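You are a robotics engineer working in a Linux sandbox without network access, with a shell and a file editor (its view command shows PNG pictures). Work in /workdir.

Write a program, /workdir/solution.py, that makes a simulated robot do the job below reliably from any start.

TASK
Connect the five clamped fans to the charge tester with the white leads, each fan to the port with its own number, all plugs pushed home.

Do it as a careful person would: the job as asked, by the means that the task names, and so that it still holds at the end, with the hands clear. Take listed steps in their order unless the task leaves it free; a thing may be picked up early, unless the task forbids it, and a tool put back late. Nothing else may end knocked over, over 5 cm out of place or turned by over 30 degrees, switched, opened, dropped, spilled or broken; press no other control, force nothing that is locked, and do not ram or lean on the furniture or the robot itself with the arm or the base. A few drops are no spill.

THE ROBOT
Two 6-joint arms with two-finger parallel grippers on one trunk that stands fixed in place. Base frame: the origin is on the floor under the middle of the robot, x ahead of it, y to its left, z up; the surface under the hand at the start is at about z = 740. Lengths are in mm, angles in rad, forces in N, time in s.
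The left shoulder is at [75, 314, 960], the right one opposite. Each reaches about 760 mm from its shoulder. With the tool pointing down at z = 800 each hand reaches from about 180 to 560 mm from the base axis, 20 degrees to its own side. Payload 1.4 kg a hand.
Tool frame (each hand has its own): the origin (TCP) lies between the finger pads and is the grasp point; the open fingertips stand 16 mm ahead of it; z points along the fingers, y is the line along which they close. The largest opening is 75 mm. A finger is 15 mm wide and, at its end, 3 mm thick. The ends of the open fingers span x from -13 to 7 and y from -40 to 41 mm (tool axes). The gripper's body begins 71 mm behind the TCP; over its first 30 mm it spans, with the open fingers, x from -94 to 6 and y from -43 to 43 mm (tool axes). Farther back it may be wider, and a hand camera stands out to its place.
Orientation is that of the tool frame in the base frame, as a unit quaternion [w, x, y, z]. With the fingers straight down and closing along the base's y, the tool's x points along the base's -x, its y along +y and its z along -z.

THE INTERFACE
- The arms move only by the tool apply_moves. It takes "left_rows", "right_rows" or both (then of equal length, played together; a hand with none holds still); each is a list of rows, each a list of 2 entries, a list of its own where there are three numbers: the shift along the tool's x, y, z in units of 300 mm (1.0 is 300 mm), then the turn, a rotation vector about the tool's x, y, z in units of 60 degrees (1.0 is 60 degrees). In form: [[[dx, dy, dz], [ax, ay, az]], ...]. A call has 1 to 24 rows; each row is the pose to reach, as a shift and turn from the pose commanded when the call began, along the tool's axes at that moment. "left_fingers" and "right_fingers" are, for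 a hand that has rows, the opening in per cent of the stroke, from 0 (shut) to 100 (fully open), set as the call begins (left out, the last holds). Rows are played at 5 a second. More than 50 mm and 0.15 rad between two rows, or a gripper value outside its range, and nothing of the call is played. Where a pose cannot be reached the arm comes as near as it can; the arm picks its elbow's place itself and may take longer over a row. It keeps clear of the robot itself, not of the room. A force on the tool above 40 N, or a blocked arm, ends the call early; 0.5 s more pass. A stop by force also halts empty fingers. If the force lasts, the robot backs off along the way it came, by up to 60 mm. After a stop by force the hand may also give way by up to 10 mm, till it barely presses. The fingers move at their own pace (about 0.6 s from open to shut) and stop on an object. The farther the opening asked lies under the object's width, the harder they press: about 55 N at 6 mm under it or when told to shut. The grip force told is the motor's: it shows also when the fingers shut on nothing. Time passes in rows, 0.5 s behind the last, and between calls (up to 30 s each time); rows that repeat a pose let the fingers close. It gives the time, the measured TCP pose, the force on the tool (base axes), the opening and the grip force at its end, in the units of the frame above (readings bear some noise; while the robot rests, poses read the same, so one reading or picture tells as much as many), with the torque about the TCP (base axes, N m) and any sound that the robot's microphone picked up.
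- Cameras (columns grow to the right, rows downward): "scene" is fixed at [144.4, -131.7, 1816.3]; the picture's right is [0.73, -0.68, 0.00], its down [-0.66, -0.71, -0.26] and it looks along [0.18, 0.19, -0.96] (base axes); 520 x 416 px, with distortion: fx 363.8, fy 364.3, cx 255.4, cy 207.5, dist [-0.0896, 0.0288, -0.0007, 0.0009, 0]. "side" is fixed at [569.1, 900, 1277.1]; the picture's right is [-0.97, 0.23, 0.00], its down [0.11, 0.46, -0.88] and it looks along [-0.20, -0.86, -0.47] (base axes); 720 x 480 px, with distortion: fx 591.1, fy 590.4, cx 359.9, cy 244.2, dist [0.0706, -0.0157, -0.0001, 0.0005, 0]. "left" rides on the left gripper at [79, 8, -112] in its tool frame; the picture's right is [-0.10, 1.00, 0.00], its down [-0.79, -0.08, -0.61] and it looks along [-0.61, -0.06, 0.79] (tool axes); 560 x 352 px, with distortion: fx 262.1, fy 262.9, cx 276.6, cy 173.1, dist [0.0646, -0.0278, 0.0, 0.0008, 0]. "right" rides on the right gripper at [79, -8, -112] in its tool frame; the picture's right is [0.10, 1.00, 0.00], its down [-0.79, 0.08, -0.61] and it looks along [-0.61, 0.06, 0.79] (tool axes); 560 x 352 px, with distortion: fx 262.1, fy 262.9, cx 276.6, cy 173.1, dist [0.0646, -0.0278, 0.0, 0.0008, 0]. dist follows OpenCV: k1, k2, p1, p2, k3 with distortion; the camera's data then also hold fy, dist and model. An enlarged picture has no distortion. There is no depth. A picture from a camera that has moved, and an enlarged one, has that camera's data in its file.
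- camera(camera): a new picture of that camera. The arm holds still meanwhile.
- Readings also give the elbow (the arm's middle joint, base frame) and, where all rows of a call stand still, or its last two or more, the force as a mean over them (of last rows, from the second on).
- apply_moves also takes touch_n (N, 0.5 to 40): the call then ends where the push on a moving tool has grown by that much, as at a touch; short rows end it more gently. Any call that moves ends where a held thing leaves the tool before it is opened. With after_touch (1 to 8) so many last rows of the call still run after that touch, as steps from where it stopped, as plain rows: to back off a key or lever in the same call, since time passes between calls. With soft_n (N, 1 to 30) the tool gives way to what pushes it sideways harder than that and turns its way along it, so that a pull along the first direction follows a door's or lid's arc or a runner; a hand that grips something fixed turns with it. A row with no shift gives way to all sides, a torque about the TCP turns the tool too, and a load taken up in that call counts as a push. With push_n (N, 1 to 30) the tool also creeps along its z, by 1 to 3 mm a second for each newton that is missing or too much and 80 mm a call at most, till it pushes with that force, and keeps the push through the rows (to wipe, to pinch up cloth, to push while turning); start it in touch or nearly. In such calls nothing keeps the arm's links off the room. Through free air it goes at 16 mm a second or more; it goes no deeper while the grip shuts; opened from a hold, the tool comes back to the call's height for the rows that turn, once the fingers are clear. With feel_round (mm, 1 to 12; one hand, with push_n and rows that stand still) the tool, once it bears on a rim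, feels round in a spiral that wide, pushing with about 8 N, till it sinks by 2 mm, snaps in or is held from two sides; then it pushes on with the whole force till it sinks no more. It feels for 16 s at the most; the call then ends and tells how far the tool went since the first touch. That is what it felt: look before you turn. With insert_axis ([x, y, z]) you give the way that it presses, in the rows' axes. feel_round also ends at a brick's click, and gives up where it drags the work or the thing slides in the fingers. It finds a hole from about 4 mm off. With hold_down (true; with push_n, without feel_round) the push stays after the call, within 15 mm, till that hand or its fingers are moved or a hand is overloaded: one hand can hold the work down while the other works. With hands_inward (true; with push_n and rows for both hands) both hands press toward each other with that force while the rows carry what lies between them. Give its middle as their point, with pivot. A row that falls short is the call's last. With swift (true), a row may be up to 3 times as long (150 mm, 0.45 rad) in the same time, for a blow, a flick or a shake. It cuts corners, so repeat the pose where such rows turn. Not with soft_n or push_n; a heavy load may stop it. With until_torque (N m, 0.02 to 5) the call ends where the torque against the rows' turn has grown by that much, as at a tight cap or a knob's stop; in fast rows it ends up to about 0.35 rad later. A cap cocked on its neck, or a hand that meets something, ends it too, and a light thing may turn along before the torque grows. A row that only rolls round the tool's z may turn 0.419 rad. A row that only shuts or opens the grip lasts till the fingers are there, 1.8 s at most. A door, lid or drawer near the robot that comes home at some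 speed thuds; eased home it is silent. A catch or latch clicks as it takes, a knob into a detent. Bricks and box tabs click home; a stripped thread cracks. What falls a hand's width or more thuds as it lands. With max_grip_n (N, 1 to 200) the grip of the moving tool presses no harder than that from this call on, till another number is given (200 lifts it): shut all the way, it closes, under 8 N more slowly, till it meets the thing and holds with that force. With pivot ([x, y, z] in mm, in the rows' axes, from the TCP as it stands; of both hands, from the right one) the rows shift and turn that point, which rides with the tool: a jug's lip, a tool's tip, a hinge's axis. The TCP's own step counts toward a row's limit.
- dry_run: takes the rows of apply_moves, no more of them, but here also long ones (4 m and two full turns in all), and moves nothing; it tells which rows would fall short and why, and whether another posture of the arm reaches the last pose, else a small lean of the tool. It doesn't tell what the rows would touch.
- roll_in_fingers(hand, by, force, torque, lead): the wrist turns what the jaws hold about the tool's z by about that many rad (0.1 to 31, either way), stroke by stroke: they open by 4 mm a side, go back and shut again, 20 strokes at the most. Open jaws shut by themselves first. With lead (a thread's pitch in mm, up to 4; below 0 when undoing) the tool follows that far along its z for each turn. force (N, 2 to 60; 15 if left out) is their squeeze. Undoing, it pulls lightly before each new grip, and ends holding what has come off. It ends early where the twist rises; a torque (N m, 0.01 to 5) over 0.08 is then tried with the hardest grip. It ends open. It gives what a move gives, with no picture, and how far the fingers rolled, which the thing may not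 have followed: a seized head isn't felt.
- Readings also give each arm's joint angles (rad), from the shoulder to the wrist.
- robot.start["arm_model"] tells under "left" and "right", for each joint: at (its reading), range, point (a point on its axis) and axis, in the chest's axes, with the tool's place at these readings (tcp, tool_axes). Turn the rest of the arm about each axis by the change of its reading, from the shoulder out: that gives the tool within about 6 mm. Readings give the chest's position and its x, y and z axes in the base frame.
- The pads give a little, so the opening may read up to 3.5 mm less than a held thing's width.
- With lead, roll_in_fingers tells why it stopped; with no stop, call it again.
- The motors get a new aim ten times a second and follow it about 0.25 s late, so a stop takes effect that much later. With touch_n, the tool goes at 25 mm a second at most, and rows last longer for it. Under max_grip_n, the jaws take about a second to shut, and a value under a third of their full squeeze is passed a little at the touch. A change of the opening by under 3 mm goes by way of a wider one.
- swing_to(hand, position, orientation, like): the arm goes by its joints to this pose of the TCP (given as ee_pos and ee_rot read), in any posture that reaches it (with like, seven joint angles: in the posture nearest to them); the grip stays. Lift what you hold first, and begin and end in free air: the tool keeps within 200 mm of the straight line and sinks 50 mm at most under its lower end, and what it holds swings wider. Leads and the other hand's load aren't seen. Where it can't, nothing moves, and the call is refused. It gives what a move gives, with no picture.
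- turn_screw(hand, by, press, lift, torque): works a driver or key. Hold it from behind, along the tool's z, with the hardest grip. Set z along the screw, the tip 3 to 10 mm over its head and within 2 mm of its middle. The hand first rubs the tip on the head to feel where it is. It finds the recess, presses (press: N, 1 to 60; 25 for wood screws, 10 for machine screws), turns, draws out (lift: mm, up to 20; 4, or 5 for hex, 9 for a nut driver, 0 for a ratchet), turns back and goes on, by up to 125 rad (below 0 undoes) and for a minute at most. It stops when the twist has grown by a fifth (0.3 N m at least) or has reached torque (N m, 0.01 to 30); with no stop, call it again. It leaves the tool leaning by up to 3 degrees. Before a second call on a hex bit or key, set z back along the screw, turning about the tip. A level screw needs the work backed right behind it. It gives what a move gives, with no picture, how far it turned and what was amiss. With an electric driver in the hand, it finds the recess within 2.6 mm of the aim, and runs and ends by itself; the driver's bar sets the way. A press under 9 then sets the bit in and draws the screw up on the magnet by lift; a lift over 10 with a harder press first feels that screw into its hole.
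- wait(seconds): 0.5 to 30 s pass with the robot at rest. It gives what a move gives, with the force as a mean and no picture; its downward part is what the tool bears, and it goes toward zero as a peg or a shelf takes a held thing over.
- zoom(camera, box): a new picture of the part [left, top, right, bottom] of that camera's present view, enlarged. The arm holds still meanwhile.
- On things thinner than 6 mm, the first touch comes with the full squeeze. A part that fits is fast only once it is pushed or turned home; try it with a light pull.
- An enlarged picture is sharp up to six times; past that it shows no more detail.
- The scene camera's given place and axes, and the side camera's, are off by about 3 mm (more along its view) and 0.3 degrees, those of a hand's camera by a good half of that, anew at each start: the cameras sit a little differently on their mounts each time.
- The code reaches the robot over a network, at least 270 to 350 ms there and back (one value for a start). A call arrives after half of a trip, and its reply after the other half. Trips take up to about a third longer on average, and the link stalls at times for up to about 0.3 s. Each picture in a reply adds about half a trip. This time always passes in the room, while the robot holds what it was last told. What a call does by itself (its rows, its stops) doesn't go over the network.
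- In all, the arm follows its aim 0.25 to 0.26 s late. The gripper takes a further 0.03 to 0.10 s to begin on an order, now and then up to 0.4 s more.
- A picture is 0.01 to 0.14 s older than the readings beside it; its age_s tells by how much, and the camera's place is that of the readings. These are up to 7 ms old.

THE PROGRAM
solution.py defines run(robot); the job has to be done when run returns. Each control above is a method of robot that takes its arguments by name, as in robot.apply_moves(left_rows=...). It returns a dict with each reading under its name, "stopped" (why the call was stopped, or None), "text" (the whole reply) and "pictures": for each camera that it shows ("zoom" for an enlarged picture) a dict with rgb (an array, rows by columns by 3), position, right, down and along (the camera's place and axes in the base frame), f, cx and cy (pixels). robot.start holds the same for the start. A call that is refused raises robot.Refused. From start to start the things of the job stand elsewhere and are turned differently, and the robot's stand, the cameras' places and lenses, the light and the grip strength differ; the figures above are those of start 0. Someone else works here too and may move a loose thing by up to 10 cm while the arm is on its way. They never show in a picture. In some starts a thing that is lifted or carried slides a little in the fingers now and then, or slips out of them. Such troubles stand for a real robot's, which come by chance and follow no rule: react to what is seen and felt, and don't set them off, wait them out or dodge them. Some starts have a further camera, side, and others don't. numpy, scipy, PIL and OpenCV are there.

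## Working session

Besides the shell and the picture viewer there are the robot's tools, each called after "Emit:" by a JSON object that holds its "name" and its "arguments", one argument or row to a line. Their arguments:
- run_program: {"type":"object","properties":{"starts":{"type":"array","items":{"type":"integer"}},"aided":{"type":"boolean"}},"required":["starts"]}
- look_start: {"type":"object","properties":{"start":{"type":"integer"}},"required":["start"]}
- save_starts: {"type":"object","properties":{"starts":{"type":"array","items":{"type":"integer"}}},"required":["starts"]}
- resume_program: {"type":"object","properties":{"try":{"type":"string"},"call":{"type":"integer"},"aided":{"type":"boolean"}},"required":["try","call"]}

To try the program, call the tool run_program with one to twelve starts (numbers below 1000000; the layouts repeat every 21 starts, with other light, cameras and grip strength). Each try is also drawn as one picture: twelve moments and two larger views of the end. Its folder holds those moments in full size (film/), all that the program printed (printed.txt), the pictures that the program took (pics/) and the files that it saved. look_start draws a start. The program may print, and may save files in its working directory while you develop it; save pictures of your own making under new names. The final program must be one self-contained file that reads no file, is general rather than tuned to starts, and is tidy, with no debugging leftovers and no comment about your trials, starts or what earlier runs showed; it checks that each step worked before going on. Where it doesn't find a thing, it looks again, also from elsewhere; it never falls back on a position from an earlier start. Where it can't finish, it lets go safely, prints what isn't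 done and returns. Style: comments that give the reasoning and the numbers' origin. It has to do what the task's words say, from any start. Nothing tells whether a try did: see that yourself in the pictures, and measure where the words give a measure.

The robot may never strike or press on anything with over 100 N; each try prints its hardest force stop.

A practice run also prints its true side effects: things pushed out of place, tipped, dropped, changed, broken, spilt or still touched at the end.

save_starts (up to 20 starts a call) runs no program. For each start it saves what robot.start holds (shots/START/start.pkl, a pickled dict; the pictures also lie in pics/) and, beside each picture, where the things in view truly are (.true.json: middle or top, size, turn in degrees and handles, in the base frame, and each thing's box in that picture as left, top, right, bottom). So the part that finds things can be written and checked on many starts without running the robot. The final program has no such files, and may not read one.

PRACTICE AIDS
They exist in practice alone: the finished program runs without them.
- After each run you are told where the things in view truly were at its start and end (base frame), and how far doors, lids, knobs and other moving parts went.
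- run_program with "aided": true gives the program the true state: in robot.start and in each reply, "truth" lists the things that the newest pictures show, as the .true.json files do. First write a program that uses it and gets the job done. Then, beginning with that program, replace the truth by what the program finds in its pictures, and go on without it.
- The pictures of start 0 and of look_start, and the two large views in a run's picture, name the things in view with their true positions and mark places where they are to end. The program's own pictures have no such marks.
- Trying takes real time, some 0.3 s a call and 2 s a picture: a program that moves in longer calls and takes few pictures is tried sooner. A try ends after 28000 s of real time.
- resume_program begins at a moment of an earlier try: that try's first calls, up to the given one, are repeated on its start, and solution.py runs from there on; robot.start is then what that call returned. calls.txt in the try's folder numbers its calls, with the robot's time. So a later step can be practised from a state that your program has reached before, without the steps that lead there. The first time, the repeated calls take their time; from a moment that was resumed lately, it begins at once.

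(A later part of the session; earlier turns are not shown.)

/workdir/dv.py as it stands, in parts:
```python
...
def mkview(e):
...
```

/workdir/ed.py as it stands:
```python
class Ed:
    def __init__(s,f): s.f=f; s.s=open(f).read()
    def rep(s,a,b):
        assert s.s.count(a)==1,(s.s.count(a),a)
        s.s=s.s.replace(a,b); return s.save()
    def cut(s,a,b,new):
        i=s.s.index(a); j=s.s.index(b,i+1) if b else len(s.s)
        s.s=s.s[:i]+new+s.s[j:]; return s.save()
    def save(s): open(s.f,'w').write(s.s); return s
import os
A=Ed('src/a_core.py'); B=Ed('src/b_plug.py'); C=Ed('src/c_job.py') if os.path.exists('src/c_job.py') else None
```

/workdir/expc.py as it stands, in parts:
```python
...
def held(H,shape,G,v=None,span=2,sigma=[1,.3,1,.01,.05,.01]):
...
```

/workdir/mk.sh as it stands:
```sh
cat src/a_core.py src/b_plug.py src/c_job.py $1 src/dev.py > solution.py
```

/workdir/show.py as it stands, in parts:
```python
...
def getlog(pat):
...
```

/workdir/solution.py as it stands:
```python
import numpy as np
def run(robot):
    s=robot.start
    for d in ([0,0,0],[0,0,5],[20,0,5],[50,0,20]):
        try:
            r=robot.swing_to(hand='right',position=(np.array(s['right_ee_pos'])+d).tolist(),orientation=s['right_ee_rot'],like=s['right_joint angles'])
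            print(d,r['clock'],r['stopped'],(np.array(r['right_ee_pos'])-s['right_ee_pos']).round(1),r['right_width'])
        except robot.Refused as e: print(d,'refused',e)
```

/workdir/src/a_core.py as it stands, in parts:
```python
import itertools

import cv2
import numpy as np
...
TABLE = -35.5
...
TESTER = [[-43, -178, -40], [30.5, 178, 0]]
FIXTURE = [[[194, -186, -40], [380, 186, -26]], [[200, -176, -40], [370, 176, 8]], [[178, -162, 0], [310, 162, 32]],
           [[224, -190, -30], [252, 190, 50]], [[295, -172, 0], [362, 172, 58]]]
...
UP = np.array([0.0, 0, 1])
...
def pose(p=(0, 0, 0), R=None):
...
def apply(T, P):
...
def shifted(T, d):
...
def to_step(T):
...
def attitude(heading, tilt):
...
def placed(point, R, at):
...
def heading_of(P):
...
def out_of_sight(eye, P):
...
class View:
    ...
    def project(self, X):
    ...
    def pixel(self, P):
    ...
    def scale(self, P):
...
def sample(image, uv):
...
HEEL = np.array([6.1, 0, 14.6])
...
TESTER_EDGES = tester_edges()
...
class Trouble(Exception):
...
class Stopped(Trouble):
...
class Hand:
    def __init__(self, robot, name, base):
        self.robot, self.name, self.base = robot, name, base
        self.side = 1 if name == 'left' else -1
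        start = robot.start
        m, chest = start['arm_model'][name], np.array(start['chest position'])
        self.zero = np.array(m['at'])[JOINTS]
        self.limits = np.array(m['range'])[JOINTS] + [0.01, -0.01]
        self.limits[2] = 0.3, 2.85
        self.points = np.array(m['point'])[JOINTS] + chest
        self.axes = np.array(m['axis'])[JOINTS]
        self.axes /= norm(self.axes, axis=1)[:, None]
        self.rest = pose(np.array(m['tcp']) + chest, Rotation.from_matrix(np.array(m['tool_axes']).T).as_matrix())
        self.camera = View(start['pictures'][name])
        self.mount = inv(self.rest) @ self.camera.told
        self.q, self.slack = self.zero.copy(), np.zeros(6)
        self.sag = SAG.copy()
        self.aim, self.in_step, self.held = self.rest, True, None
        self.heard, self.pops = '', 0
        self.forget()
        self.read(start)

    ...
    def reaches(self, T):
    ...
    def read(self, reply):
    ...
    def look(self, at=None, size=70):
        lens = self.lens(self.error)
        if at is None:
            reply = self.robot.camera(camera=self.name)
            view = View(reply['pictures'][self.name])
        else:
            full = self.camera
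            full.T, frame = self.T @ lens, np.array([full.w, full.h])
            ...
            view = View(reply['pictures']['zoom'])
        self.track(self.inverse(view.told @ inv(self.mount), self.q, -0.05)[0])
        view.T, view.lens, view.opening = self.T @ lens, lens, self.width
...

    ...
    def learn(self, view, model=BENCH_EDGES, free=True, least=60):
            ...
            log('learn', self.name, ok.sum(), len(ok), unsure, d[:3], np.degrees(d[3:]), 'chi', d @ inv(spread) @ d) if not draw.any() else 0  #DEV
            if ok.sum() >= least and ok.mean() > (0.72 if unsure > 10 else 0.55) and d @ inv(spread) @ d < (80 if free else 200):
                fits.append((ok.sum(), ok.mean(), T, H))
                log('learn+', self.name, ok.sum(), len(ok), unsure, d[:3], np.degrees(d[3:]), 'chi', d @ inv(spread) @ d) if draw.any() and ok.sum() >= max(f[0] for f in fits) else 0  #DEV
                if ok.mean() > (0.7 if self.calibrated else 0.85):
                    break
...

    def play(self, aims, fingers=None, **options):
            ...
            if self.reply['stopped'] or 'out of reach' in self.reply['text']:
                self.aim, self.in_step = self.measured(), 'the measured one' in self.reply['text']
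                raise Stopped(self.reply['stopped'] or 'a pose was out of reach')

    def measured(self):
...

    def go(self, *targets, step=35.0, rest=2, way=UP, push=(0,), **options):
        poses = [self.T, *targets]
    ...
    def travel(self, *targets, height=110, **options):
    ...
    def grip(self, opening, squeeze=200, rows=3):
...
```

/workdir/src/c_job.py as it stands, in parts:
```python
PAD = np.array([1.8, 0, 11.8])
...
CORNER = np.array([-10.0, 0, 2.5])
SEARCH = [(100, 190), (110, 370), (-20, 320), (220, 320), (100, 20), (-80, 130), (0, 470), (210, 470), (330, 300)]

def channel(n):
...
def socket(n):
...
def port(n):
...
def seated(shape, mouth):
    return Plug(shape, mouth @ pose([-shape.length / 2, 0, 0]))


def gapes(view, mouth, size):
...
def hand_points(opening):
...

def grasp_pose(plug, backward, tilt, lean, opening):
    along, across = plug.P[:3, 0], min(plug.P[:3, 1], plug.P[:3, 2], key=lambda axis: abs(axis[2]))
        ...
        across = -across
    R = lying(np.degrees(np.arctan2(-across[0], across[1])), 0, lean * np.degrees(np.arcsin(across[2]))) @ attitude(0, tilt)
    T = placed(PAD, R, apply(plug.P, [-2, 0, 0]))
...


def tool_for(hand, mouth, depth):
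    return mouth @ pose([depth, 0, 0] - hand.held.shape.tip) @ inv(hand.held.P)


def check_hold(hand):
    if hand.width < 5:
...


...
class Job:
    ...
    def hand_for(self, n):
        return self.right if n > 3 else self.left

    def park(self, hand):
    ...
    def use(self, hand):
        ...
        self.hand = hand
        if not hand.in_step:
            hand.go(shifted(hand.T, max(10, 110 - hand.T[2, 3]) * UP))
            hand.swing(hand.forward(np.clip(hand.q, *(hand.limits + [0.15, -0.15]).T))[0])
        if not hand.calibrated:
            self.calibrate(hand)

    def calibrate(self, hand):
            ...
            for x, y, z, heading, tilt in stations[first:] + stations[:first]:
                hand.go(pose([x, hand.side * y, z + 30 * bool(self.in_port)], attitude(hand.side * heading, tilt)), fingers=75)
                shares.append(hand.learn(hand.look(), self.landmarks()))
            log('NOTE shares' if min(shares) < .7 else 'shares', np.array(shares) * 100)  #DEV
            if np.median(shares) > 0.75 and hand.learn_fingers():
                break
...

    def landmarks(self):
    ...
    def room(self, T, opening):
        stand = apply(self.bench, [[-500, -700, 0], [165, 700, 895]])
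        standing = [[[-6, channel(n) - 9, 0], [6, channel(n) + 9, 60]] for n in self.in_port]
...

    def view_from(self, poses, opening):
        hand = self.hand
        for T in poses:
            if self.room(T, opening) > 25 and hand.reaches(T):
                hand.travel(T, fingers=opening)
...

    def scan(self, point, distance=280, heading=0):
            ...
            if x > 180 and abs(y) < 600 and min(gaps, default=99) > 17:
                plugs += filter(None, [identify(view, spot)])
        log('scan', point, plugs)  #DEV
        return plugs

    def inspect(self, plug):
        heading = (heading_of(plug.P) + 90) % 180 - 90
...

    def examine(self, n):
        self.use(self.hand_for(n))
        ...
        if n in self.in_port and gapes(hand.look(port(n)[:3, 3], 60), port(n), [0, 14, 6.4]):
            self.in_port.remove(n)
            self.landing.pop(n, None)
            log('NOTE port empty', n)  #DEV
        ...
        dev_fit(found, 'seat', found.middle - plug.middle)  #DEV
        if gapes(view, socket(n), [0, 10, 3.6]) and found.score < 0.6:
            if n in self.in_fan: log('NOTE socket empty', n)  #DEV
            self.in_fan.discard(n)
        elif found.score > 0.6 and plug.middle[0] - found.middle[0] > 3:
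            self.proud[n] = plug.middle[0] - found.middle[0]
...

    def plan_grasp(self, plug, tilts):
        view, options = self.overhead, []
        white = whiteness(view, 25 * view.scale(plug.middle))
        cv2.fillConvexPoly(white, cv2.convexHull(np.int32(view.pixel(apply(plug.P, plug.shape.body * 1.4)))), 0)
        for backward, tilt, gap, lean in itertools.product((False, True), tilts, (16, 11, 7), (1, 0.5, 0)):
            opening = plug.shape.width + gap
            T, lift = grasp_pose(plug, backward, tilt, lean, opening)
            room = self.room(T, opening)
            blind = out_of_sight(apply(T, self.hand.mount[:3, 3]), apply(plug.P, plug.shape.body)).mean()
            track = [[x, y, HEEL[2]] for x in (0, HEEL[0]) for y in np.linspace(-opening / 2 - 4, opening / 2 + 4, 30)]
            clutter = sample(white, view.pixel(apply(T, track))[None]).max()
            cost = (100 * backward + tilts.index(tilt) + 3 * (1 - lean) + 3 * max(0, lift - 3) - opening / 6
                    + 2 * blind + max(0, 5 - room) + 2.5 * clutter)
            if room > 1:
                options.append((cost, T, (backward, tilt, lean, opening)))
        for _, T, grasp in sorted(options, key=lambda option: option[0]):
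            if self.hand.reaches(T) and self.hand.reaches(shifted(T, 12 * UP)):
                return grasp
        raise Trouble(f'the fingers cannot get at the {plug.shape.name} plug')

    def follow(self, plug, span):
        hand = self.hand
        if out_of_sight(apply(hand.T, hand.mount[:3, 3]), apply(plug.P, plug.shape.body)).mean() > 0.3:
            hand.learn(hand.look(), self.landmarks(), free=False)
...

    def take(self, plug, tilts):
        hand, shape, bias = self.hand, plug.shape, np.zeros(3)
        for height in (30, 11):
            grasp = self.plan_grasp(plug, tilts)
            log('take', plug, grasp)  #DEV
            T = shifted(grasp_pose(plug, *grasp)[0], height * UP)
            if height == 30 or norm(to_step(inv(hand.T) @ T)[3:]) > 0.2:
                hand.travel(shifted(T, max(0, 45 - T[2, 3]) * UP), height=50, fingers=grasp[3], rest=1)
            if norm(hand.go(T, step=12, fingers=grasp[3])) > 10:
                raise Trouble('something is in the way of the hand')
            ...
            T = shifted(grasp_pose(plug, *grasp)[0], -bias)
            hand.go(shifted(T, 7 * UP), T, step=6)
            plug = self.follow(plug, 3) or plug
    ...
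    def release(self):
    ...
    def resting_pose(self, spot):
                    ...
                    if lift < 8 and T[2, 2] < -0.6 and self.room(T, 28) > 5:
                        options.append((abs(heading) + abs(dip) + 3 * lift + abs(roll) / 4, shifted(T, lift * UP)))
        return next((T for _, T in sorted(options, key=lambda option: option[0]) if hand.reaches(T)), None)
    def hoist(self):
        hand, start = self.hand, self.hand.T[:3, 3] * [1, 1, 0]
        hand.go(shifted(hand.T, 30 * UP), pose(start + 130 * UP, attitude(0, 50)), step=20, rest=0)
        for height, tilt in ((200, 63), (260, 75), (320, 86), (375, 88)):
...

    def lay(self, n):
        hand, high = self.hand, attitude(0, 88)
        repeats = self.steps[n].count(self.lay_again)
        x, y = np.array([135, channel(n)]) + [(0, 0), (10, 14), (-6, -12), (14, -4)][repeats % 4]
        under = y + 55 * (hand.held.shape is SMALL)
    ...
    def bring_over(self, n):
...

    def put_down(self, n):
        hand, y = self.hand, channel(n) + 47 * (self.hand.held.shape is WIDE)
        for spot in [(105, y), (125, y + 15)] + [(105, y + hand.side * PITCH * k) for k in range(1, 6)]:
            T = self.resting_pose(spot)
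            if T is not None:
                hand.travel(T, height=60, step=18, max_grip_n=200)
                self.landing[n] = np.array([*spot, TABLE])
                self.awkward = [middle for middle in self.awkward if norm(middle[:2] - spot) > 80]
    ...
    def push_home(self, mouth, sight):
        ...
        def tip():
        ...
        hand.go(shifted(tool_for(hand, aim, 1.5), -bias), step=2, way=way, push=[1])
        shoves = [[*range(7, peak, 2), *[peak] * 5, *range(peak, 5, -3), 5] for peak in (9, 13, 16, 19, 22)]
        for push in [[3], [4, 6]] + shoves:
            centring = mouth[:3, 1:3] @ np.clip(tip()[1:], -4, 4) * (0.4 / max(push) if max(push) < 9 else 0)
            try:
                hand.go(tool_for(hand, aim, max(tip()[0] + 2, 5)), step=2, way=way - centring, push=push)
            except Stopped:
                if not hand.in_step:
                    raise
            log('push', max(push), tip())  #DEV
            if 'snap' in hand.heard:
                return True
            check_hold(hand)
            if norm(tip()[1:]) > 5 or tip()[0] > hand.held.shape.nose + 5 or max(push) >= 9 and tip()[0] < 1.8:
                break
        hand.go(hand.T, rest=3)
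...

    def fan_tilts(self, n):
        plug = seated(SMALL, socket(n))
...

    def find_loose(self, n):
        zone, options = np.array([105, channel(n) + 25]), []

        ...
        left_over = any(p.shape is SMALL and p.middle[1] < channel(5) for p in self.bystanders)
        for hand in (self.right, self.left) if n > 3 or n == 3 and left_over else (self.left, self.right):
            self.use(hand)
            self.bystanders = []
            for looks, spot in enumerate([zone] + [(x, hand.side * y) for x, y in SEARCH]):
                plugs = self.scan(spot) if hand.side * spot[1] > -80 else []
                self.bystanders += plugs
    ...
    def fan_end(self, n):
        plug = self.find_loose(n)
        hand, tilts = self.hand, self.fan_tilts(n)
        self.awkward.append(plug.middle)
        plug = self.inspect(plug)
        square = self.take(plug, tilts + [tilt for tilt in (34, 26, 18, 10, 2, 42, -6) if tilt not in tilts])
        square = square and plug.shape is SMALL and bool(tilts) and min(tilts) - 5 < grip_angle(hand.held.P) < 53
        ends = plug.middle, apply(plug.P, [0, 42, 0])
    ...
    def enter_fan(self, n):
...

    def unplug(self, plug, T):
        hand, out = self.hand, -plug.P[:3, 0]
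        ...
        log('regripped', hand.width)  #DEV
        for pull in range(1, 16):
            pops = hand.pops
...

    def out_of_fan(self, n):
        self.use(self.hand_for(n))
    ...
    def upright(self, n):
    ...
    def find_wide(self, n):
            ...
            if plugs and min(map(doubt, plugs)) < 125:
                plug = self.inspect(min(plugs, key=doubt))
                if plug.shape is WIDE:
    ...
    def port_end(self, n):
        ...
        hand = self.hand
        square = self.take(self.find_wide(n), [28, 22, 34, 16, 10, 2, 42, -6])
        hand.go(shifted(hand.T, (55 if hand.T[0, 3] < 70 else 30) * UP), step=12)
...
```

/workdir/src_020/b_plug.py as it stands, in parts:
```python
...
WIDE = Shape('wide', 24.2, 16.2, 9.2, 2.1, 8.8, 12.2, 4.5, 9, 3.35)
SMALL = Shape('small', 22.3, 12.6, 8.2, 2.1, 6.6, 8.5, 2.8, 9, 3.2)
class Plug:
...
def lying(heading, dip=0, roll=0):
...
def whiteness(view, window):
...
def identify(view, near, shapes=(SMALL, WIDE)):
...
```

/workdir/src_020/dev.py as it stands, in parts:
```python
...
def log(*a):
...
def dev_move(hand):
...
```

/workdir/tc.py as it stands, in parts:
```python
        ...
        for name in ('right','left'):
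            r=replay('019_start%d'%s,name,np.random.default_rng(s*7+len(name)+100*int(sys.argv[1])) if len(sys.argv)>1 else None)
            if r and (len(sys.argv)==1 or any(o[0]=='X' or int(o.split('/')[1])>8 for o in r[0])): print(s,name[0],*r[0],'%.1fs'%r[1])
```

```bash
cd /workdir; python3 - <<'E'
from ed import *
A.rep("[[194, -186, -40], [380, 186, -26]]","[[194, -191, -40], [380, 191, -25]]")
A.rep("self.limits[2] = 0.3, 2.85","self.limits[2] = 0.56, 2.85")
A.rep("self.q, -0.05)[0])","self.q, -0.3)[0])")
A.rep("self.aim, self.in_step, self.held = self.rest, True, None\n        self.heard, self.pops = '', 0","self.aim, self.held, self.heard, self.pops = self.rest, None, '', 0")
A.cut("                self.aim, self.in_step = self.measured()","    def go(self",'''                why = self.reply['stopped'] or 'a pose was out of reach'
                self.regain_aim()
                raise Stopped(why)

    def regain_aim(self):
        position, (w, x, y, z), like = (self.reply[self.name + key] for key in ('_ee_pos', '_ee_rot', '_joint angles'))
        self.aim = pose(position, Rotation.from_quat([x, y, z, w]).as_matrix())
        for shift in ([0, 0, 0], [0, 0, 8], [10, 0, 8], [-10, 0, 8], [0, 0, 30]):
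            T = shifted(self.aim, shift)
            try:
                self.read(self.robot.swing_to(hand=self.name, position=T[:3, 3].tolist(), orientation=[w, x, y, z], like=like))
            except self.robot.Refused as why:
                log('NOTE swing', why)  #DEV
                continue
            dev_move(self)  #DEV
            if not self.reply['stopped']:
                self.aim = T
                return

''')
A.rep("""            if ok.sum() >= least and ok.mean() > (0.72 if unsure > 10 else 0.55) and d @ inv(spread) @ d < (80 if free else 200):
                fits.append((ok.sum(), ok.mean(), T, H))""","""            glare = sample(view.gray, view.project(apply(inv(T), shown[None, :, :3])))[0] > 240
            share = ok.sum() / max(1, (ok | ~glare | (shown[:, 9] == 1)).sum())
            if ok.sum() >= least and share > (0.72 if unsure > 10 else 0.55) and d @ inv(spread) @ d < (80 if free else 200):
                fits.append((ok.sum(), share, T, H))""")
A.rep("if ok.mean() > (0.7 if self.calibrated else 0.85):","if ok.mean() > (0.7 if self.calibrated else 0.9):")

C.rep("SEARCH = [","LOOP = np.array([[170, 0, 16], [147, 0, 16], [120, -10, 8], [90, -45, 0], [55, -82, 0], [25, -65, 35], [5, -30, 62], [0, 0, 45]])\nSEARCH = [")
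C.rep("mouth @ pose([-shape.length / 2, 0, 0])","mouth @ pose([1.2 - shape.length / 2, 0, 0])")
C.rep("def grasp_pose(plug, backward, tilt, lean, opening):","def grasp_pose(plug, backward, tilt, lean, opening, twist=0):")
C.rep("R = lying(np.degrees(np.arctan2(-across[0], across[1])), 0,","R = lying(np.degrees(np.arctan2(-across[0], across[1])) + twist, 0,")
C.cut("    def fan_tilts(self, n):","    def find_loose(","")
C.rep("def tool_for(","""def fan_tilts(hand, n):
    plug = seated(SMALL, socket(n))
    return [tilt for tilt in (34, 38, 30, 42, 26, 46, 22, 49) if hand.reaches(grasp_pose(plug, False, tilt - 2, 0, 12)[0])]


def tool_for(""")
C.rep("""        return self.right if n > 3 else self.left
""","""        near, far = (self.right, self.left) if n > 3 else (self.left, self.right)
        return near if fan_tilts(near, n) or not fan_tilts(far, n) else far
""")
C.cut("        if not hand.in_step:\n            hand.go(shifted","        if not hand.calibrated:","")
C.rep("""                hand.go(pose([x, hand.side * y, z + 30 * bool(self.in_port)], attitude(hand.side * heading, tilt)), fingers=75)
""","""                poses = [pose([x - 2.2 * more, hand.side * (y + more), z + 30 * bool(self.in_port)],
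                              attitude(hand.side * heading, tilt + more)) for more in range(0, 31, 3)]
                hand.go(next(filter(hand.reaches, poses), poses[-1]), fingers=75)
""")
C.rep("np.median(shares) > 0.75","np.median(shares) > 0.72")
C.rep("[165, 700, 895]","[176, 700, 895]")
C.rep("    def view_from(","""    def crowding(self, T, opening):
        points = apply(T, hand_points(opening))[:, None]
        return max([0] + [25 - norm(points - LOOP - [0, channel(n), 0], axis=2).min() for n in self.in_fan & self.in_port])

    def view_from(""")
C.rep("""                plugs += filter(None, [identify(view, spot)])
""","""                plug = identify(view, spot)
                if not (plug and plug.score > 0.92 and abs(plug.P[2, 1]) < 0.3) and norm(spot[:2] - point[:2]) < 250:
                    plug = identify(self.hand.look(spot, 80), spot)
                plugs += [plug] if plug else []
""")
C.cut("    def inspect(self, plug):","    def examine(",'''    def inspect(self, plug, shape):
        heading = (heading_of(plug.P) + 90) % 180 - 90
        near = [(norm(p.middle - plug.middle) + 50 * (p.shape is not shape), p) for p in self.scan(plug.middle, 220, np.clip(heading, -50, 50))]
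        for _, guess in sorted(near + [(75, plug)], key=lambda option: option[0]):
            self.overhead = self.hand.look(guess.middle, 80)
            found = identify(self.overhead, guess.middle)
            if found:
                if found.shape is not shape: log('NOTE shape', plug, found)  #DEV
                return found
            if guess is plug:
                raise Trouble(f'the {shape.name} plug is not where it was seen')

''')
C.rep("plug.middle[0] - found.middle[0] > 3:","plug.middle[0] - found.middle[0] > 1.1:")
C.rep("""        if gapes(view, socket(n), [0, 10, 3.6]) and found.score < 0.6:""","""        self.proud.pop(n, None)
        if gapes(view, socket(n), [0, 10, 3.6]) and found.score < 0.6:""")
C.cut("    def plan_grasp(","    def follow(",'''    def plan_grasp(self, plug, tilts):
        view, options = self.overhead, []
        white = whiteness(view, 25 * view.scale(plug.middle))
        cv2.fillConvexPoly(white, cv2.convexHull(np.int32(view.pixel(apply(plug.P, plug.shape.body * 1.4)))), 0)
        ranked = [*enumerate(tilts), *enumerate((34, 26, 18, 10, 2, 42, 50, -6), 25)]
        gaps = (16, 0), (11, 0), (7, 0), (20, 18), (20, -18), (24, 32), (24, -32)
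        for backward, (rank, tilt), (gap, twist), lean in itertools.product((False, True), ranked, gaps, (1, 0.5, 0)):
            opening = plug.shape.width + gap
            T, lift = grasp_pose(plug, backward, tilt, lean, opening, twist)
            room = self.room(T, opening)
            if room > 1:
                blind = out_of_sight(apply(T, self.hand.mount[:3, 3]), apply(plug.P, plug.shape.body)).mean()
                track = [[x, y, HEEL[2]] for x in (0, HEEL[0]) for y in np.linspace(-opening / 2 - 4, opening / 2 + 4, 30)]
                clutter = sample(white, view.pixel(apply(T, track))[None]).max()
                cost = (100 * backward + rank + 3 * (1 - lean) + 3 * max(0, lift - 3) - opening / 6 + abs(twist) / 2.2
                        + 2 * blind + max(0, 5 - room) + 2.5 * clutter + self.crowding(T, opening) / 4)
                options.append((cost, T, (backward, tilt, lean, opening, twist)))
        for _, T, grasp in sorted(options, key=lambda option: option[0]):
            if self.hand.reaches(T) and self.hand.reaches(shifted(T, 12 * UP)):
                return grasp
        raise Trouble(f'the fingers cannot get at the {plug.shape.name} plug')

''')
C.rep("""        for height in (30, 11):
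""","""        looped = any(-125 < plug.middle[1] - channel(n) < -20 < plug.middle[0] < 140 for n in self.in_fan & self.in_port)
        if looped: log('NOTE looped')  #DEV
        for height in (30, 11):
""")
C.rep("""            if height == 30 or norm(to_step(inv(hand.T) @ T)[3:]) > 0.2:
                hand.travel(shifted(T, max(0, 45 - T[2, 3]) * UP), height=50, fingers=grasp[3], rest=1)
            if norm(hand.go(T, step=12, fingers=grasp[3])) > 10:""","""            way = [shifted(T, [0, -35, 0])] + [T] * (height < 30) if looped else [T]
            if height == 30 or norm(to_step(inv(hand.T) @ T)[3:]) > 0.2:
                hand.travel(shifted(way[0], max(0, 45 - T[2, 3]) * UP), height=50, fingers=grasp[3], rest=1)
            if norm(hand.go(*way, step=12, fingers=grasp[3])) > 10:""")
C.rep("hand.go(shifted(T, 7 * UP), T, step=6)","hand.go(shifted(T, np.clip(hand.T[2, 3] - T[2, 3] + 5 * bool(attempt), 7, 14) * UP), T, step=6)")
C.rep("""                        options.append((abs(heading) + abs(dip) + 3 * lift + abs(roll) / 4, shifted(T, lift * UP)))""",
"""                        cost = abs(heading) + abs(dip) + 3 * lift + abs(roll) / 4 + 4 * self.crowding(T, 28)
                        options.append((cost, shifted(T, lift * UP)))""")
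C.rep("""        hand, start = self.hand, self.hand.T[:3, 3] * [1, 1, 0]
""","""        hand = self.hand
        start = np.array([max(hand.T[0, 3], 430 + self.bench[0, 3]), hand.T[1, 3], 0])
""")
C.rep("""    def lay(self, n):""","""    def bay(self, n):
        hand, y = self.hand, channel(n)
        if hand is not self.hand_for(n):
            while abs(y) < 300 and not hand.reaches(placed(PAD, attitude(0, 30), [105, y, TABLE + 5])):
                y += 10 * hand.side
        return y

    def lay(self, n):""")
C.rep("np.array([135, channel(n)])","np.array([135, self.bay(n)])")
C.cut("    def put_down(self, n):","                self.landing[n] = np.array([*spot",'''    def put_down(self, n):
        hand, y = self.hand, self.bay(n) + 47 * (self.hand.held.shape is WIDE)
        for spot in [((105, 120, 95)[len(self.steps[n]) // 2 % 3], y)] + [(105, y + hand.side * 20 * k) for k in range(8)]:
            T = self.resting_pose(spot)
            if T is not None:
                hand.travel(T, height=60 if n in self.in_fan else 110, step=18, max_grip_n=200)
''')
C.rep("""            try:
                hand.go(tool_for(hand, aim, max(tip()[0] + 2, 5)), step=2, way=way - centring, push=push)
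            except Stopped:
                if not hand.in_step:
                    raise
            log('push', max(push), tip())  #DEV
            if 'snap' in hand.heard:
                return True
""","""            with suppress(Stopped):
                hand.go(tool_for(hand, aim, max(tip()[0] + 2, 5)), step=2, way=way - centring, push=push)
            log('push', max(push), tip())  #DEV
            snapped = snapped or 'snap' in hand.heard
            if snapped and max(push) >= 13:
                return True
""")
C.rep("""            if norm(tip()[1:]) > 5 or tip()[0] > hand.held.shape.nose + 5 or max(push) >= 9 and tip()[0] < 1.8:
                break""","""            astray = norm(tip()[1:]) > 5 or tip()[0] > hand.held.shape.nose + 7 or max(push) >= 9 and tip()[0] < 1.8
            if astray and not snapped:
                break""")
C.rep("""        shoves = [[*range(7, peak, 2), *[peak] * 5, *range(peak, 5, -3), 5] for peak in (9, 13, 16, 19, 22)]
        for push in [[3], [4, 6]] + shoves:""","""        snapped = False
        for push in [[3], [4, 6], *map(shove, (9, 13, 16, 19, 22))]:""")
C.rep("def check_hold(","""def shove(peak):
    return [*range(7, peak, 2), *[peak] * 5, *range(peak, 5, -3), 5]


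def check_hold(""")
A.rep("import itertools\n","import itertools\nfrom contextlib import suppress\n")
C.rep("zone, options = np.array([105, channel(n) + 25]), []","zone, options = self.landing.get(n, np.array([105, channel(n) + 25]))[:2], []")
C.rep("""        for hand in (self.right, self.left) if n > 3 or n == 3 and left_over else (self.left, self.right):
""","""        right_first = self.hand_for(n) is self.right if n in self.landing else n > 3 or n == 3 and left_over
        for hand in (self.right, self.left) if right_first else (self.left, self.right):
""")
C.rep("""        self.use(hand)
        return plug

    def fan_end""","""        self.use(self.hand_for(n) if norm(plug.middle[:2] - zone) < 75 else hand)
        return plug

    def fan_end""")
C.rep("self.hand, self.fan_tilts(n)","self.hand, fan_tilts(self.hand, n)")
C.rep("""        plug = self.inspect(plug)
        square = self.take(plug, tilts + [tilt for tilt in (34, 26, 18, 10, 2, 42, -6) if tilt not in tilts])
""","""        plug = self.inspect(plug, plug.shape)
        self.awkward[-1] = plug.middle
        square = self.take(plug, [tilt + np.degrees(np.arcsin(plug.P[2, 0])) for tilt in tilts])
""")
C.cut("    def unplug(self, plug, T):","        for pull in",'''    def regrip(self, plug, T):
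        hand = self.hand
        hand.travel(shifted(T, [-15, 0, 40]), fingers=plug.shape.width + 14)
        hand.learn(hand.look(), self.landmarks(), least=20)
        hand.go(shifted(T, 20 * UP), T, step=8)
        hand.grip(0)
        hand.held = Plug(plug.shape, inv(T) @ plug.P)
        log('regripped', hand.width)  #DEV
        check_hold(hand)

    def pull_out(self):
        hand = self.hand
        T, out = hand.T, -(hand.T @ hand.held.P)[:3, 0]
''')
C.cut("    def out_of_fan(","        self.in_port.remove(n)\n        self.bring_over",'''    def regrip_at_fan(self, n):
        self.use(self.hand_for(n))
        plug = seated(SMALL, shifted(socket(n), [-self.proud.pop(n, 0), 0, 0]))
        self.regrip(plug, grasp_pose(plug, False, (fan_tilts(self.hand, n) + [49])[0], 0, 26)[0])

    def seat_again(self, n):
        self.unchecked.add(n)
        self.regrip_at_fan(n)
        with suppress(Stopped):
            self.hand.go(shifted(self.hand.T, [3, 0, 0]), step=2, way=socket(n)[:3, 0], push=[3, 5] + shove(16))
        self.release()

    def lay_again(self, n):
        self.regrip_at_fan(n)
        self.pull_out()
        self.in_fan.remove(n)
        self.hand.go(tool_for(self.hand, shifted(socket(n), 10 * UP), -50), step=12)
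        self.bring_over(n)
        self.enter_fan(n)

    def start_over(self, n):
        self.use(self.hand_for(n))
        plug = seated(WIDE, port(n))
        self.regrip(plug, placed(PAD, attitude(0, max(10, self.upright(n) + 2)), plug.middle))
        self.pull_out()
''')
C.rep("plug = self.inspect(min(plugs, key=doubt))","plug = self.inspect(min(plugs, key=doubt), WIDE)")
C.rep("[28, 22, 34, 16, 10, 2, 42, -6])","[28, 22, 34, 16, 10, 40])")
E
grep -n "in_step\|measured()\|self.fan_tilts\|unplug" src/*.py; sh mk.sh; python3 -c "import solution"; sed -i "s/replay('019_start%d'%s/replay('019_start%d'%s/" tc.py; python3 - <<'E'
from tc import *
import os
if not os.path.exists('shots/20'): print('no shots 20')
L,D=getlog('022_start20'); v=mkview(L[74]); print(np.percentile(sample(v.gray,v.pixel(TESTER_EDGES[None,TESTER_EDGES[:,9]==0,:3])),[25,50,75,90]))
E
for k in 2 3; do python3 tc.py $k | grep -v "^10\|^3 r"; done
```

```text
no shots 20
[220.88 248.63 254.13 254.92]
7 r X0.35/11 X0.20/14 0.92/0 0.98/0 0.94/0 3.5s
6 l X0.35/13 X0.18/10 0.91/1 0.76/0 0.85/0 4.9s
```

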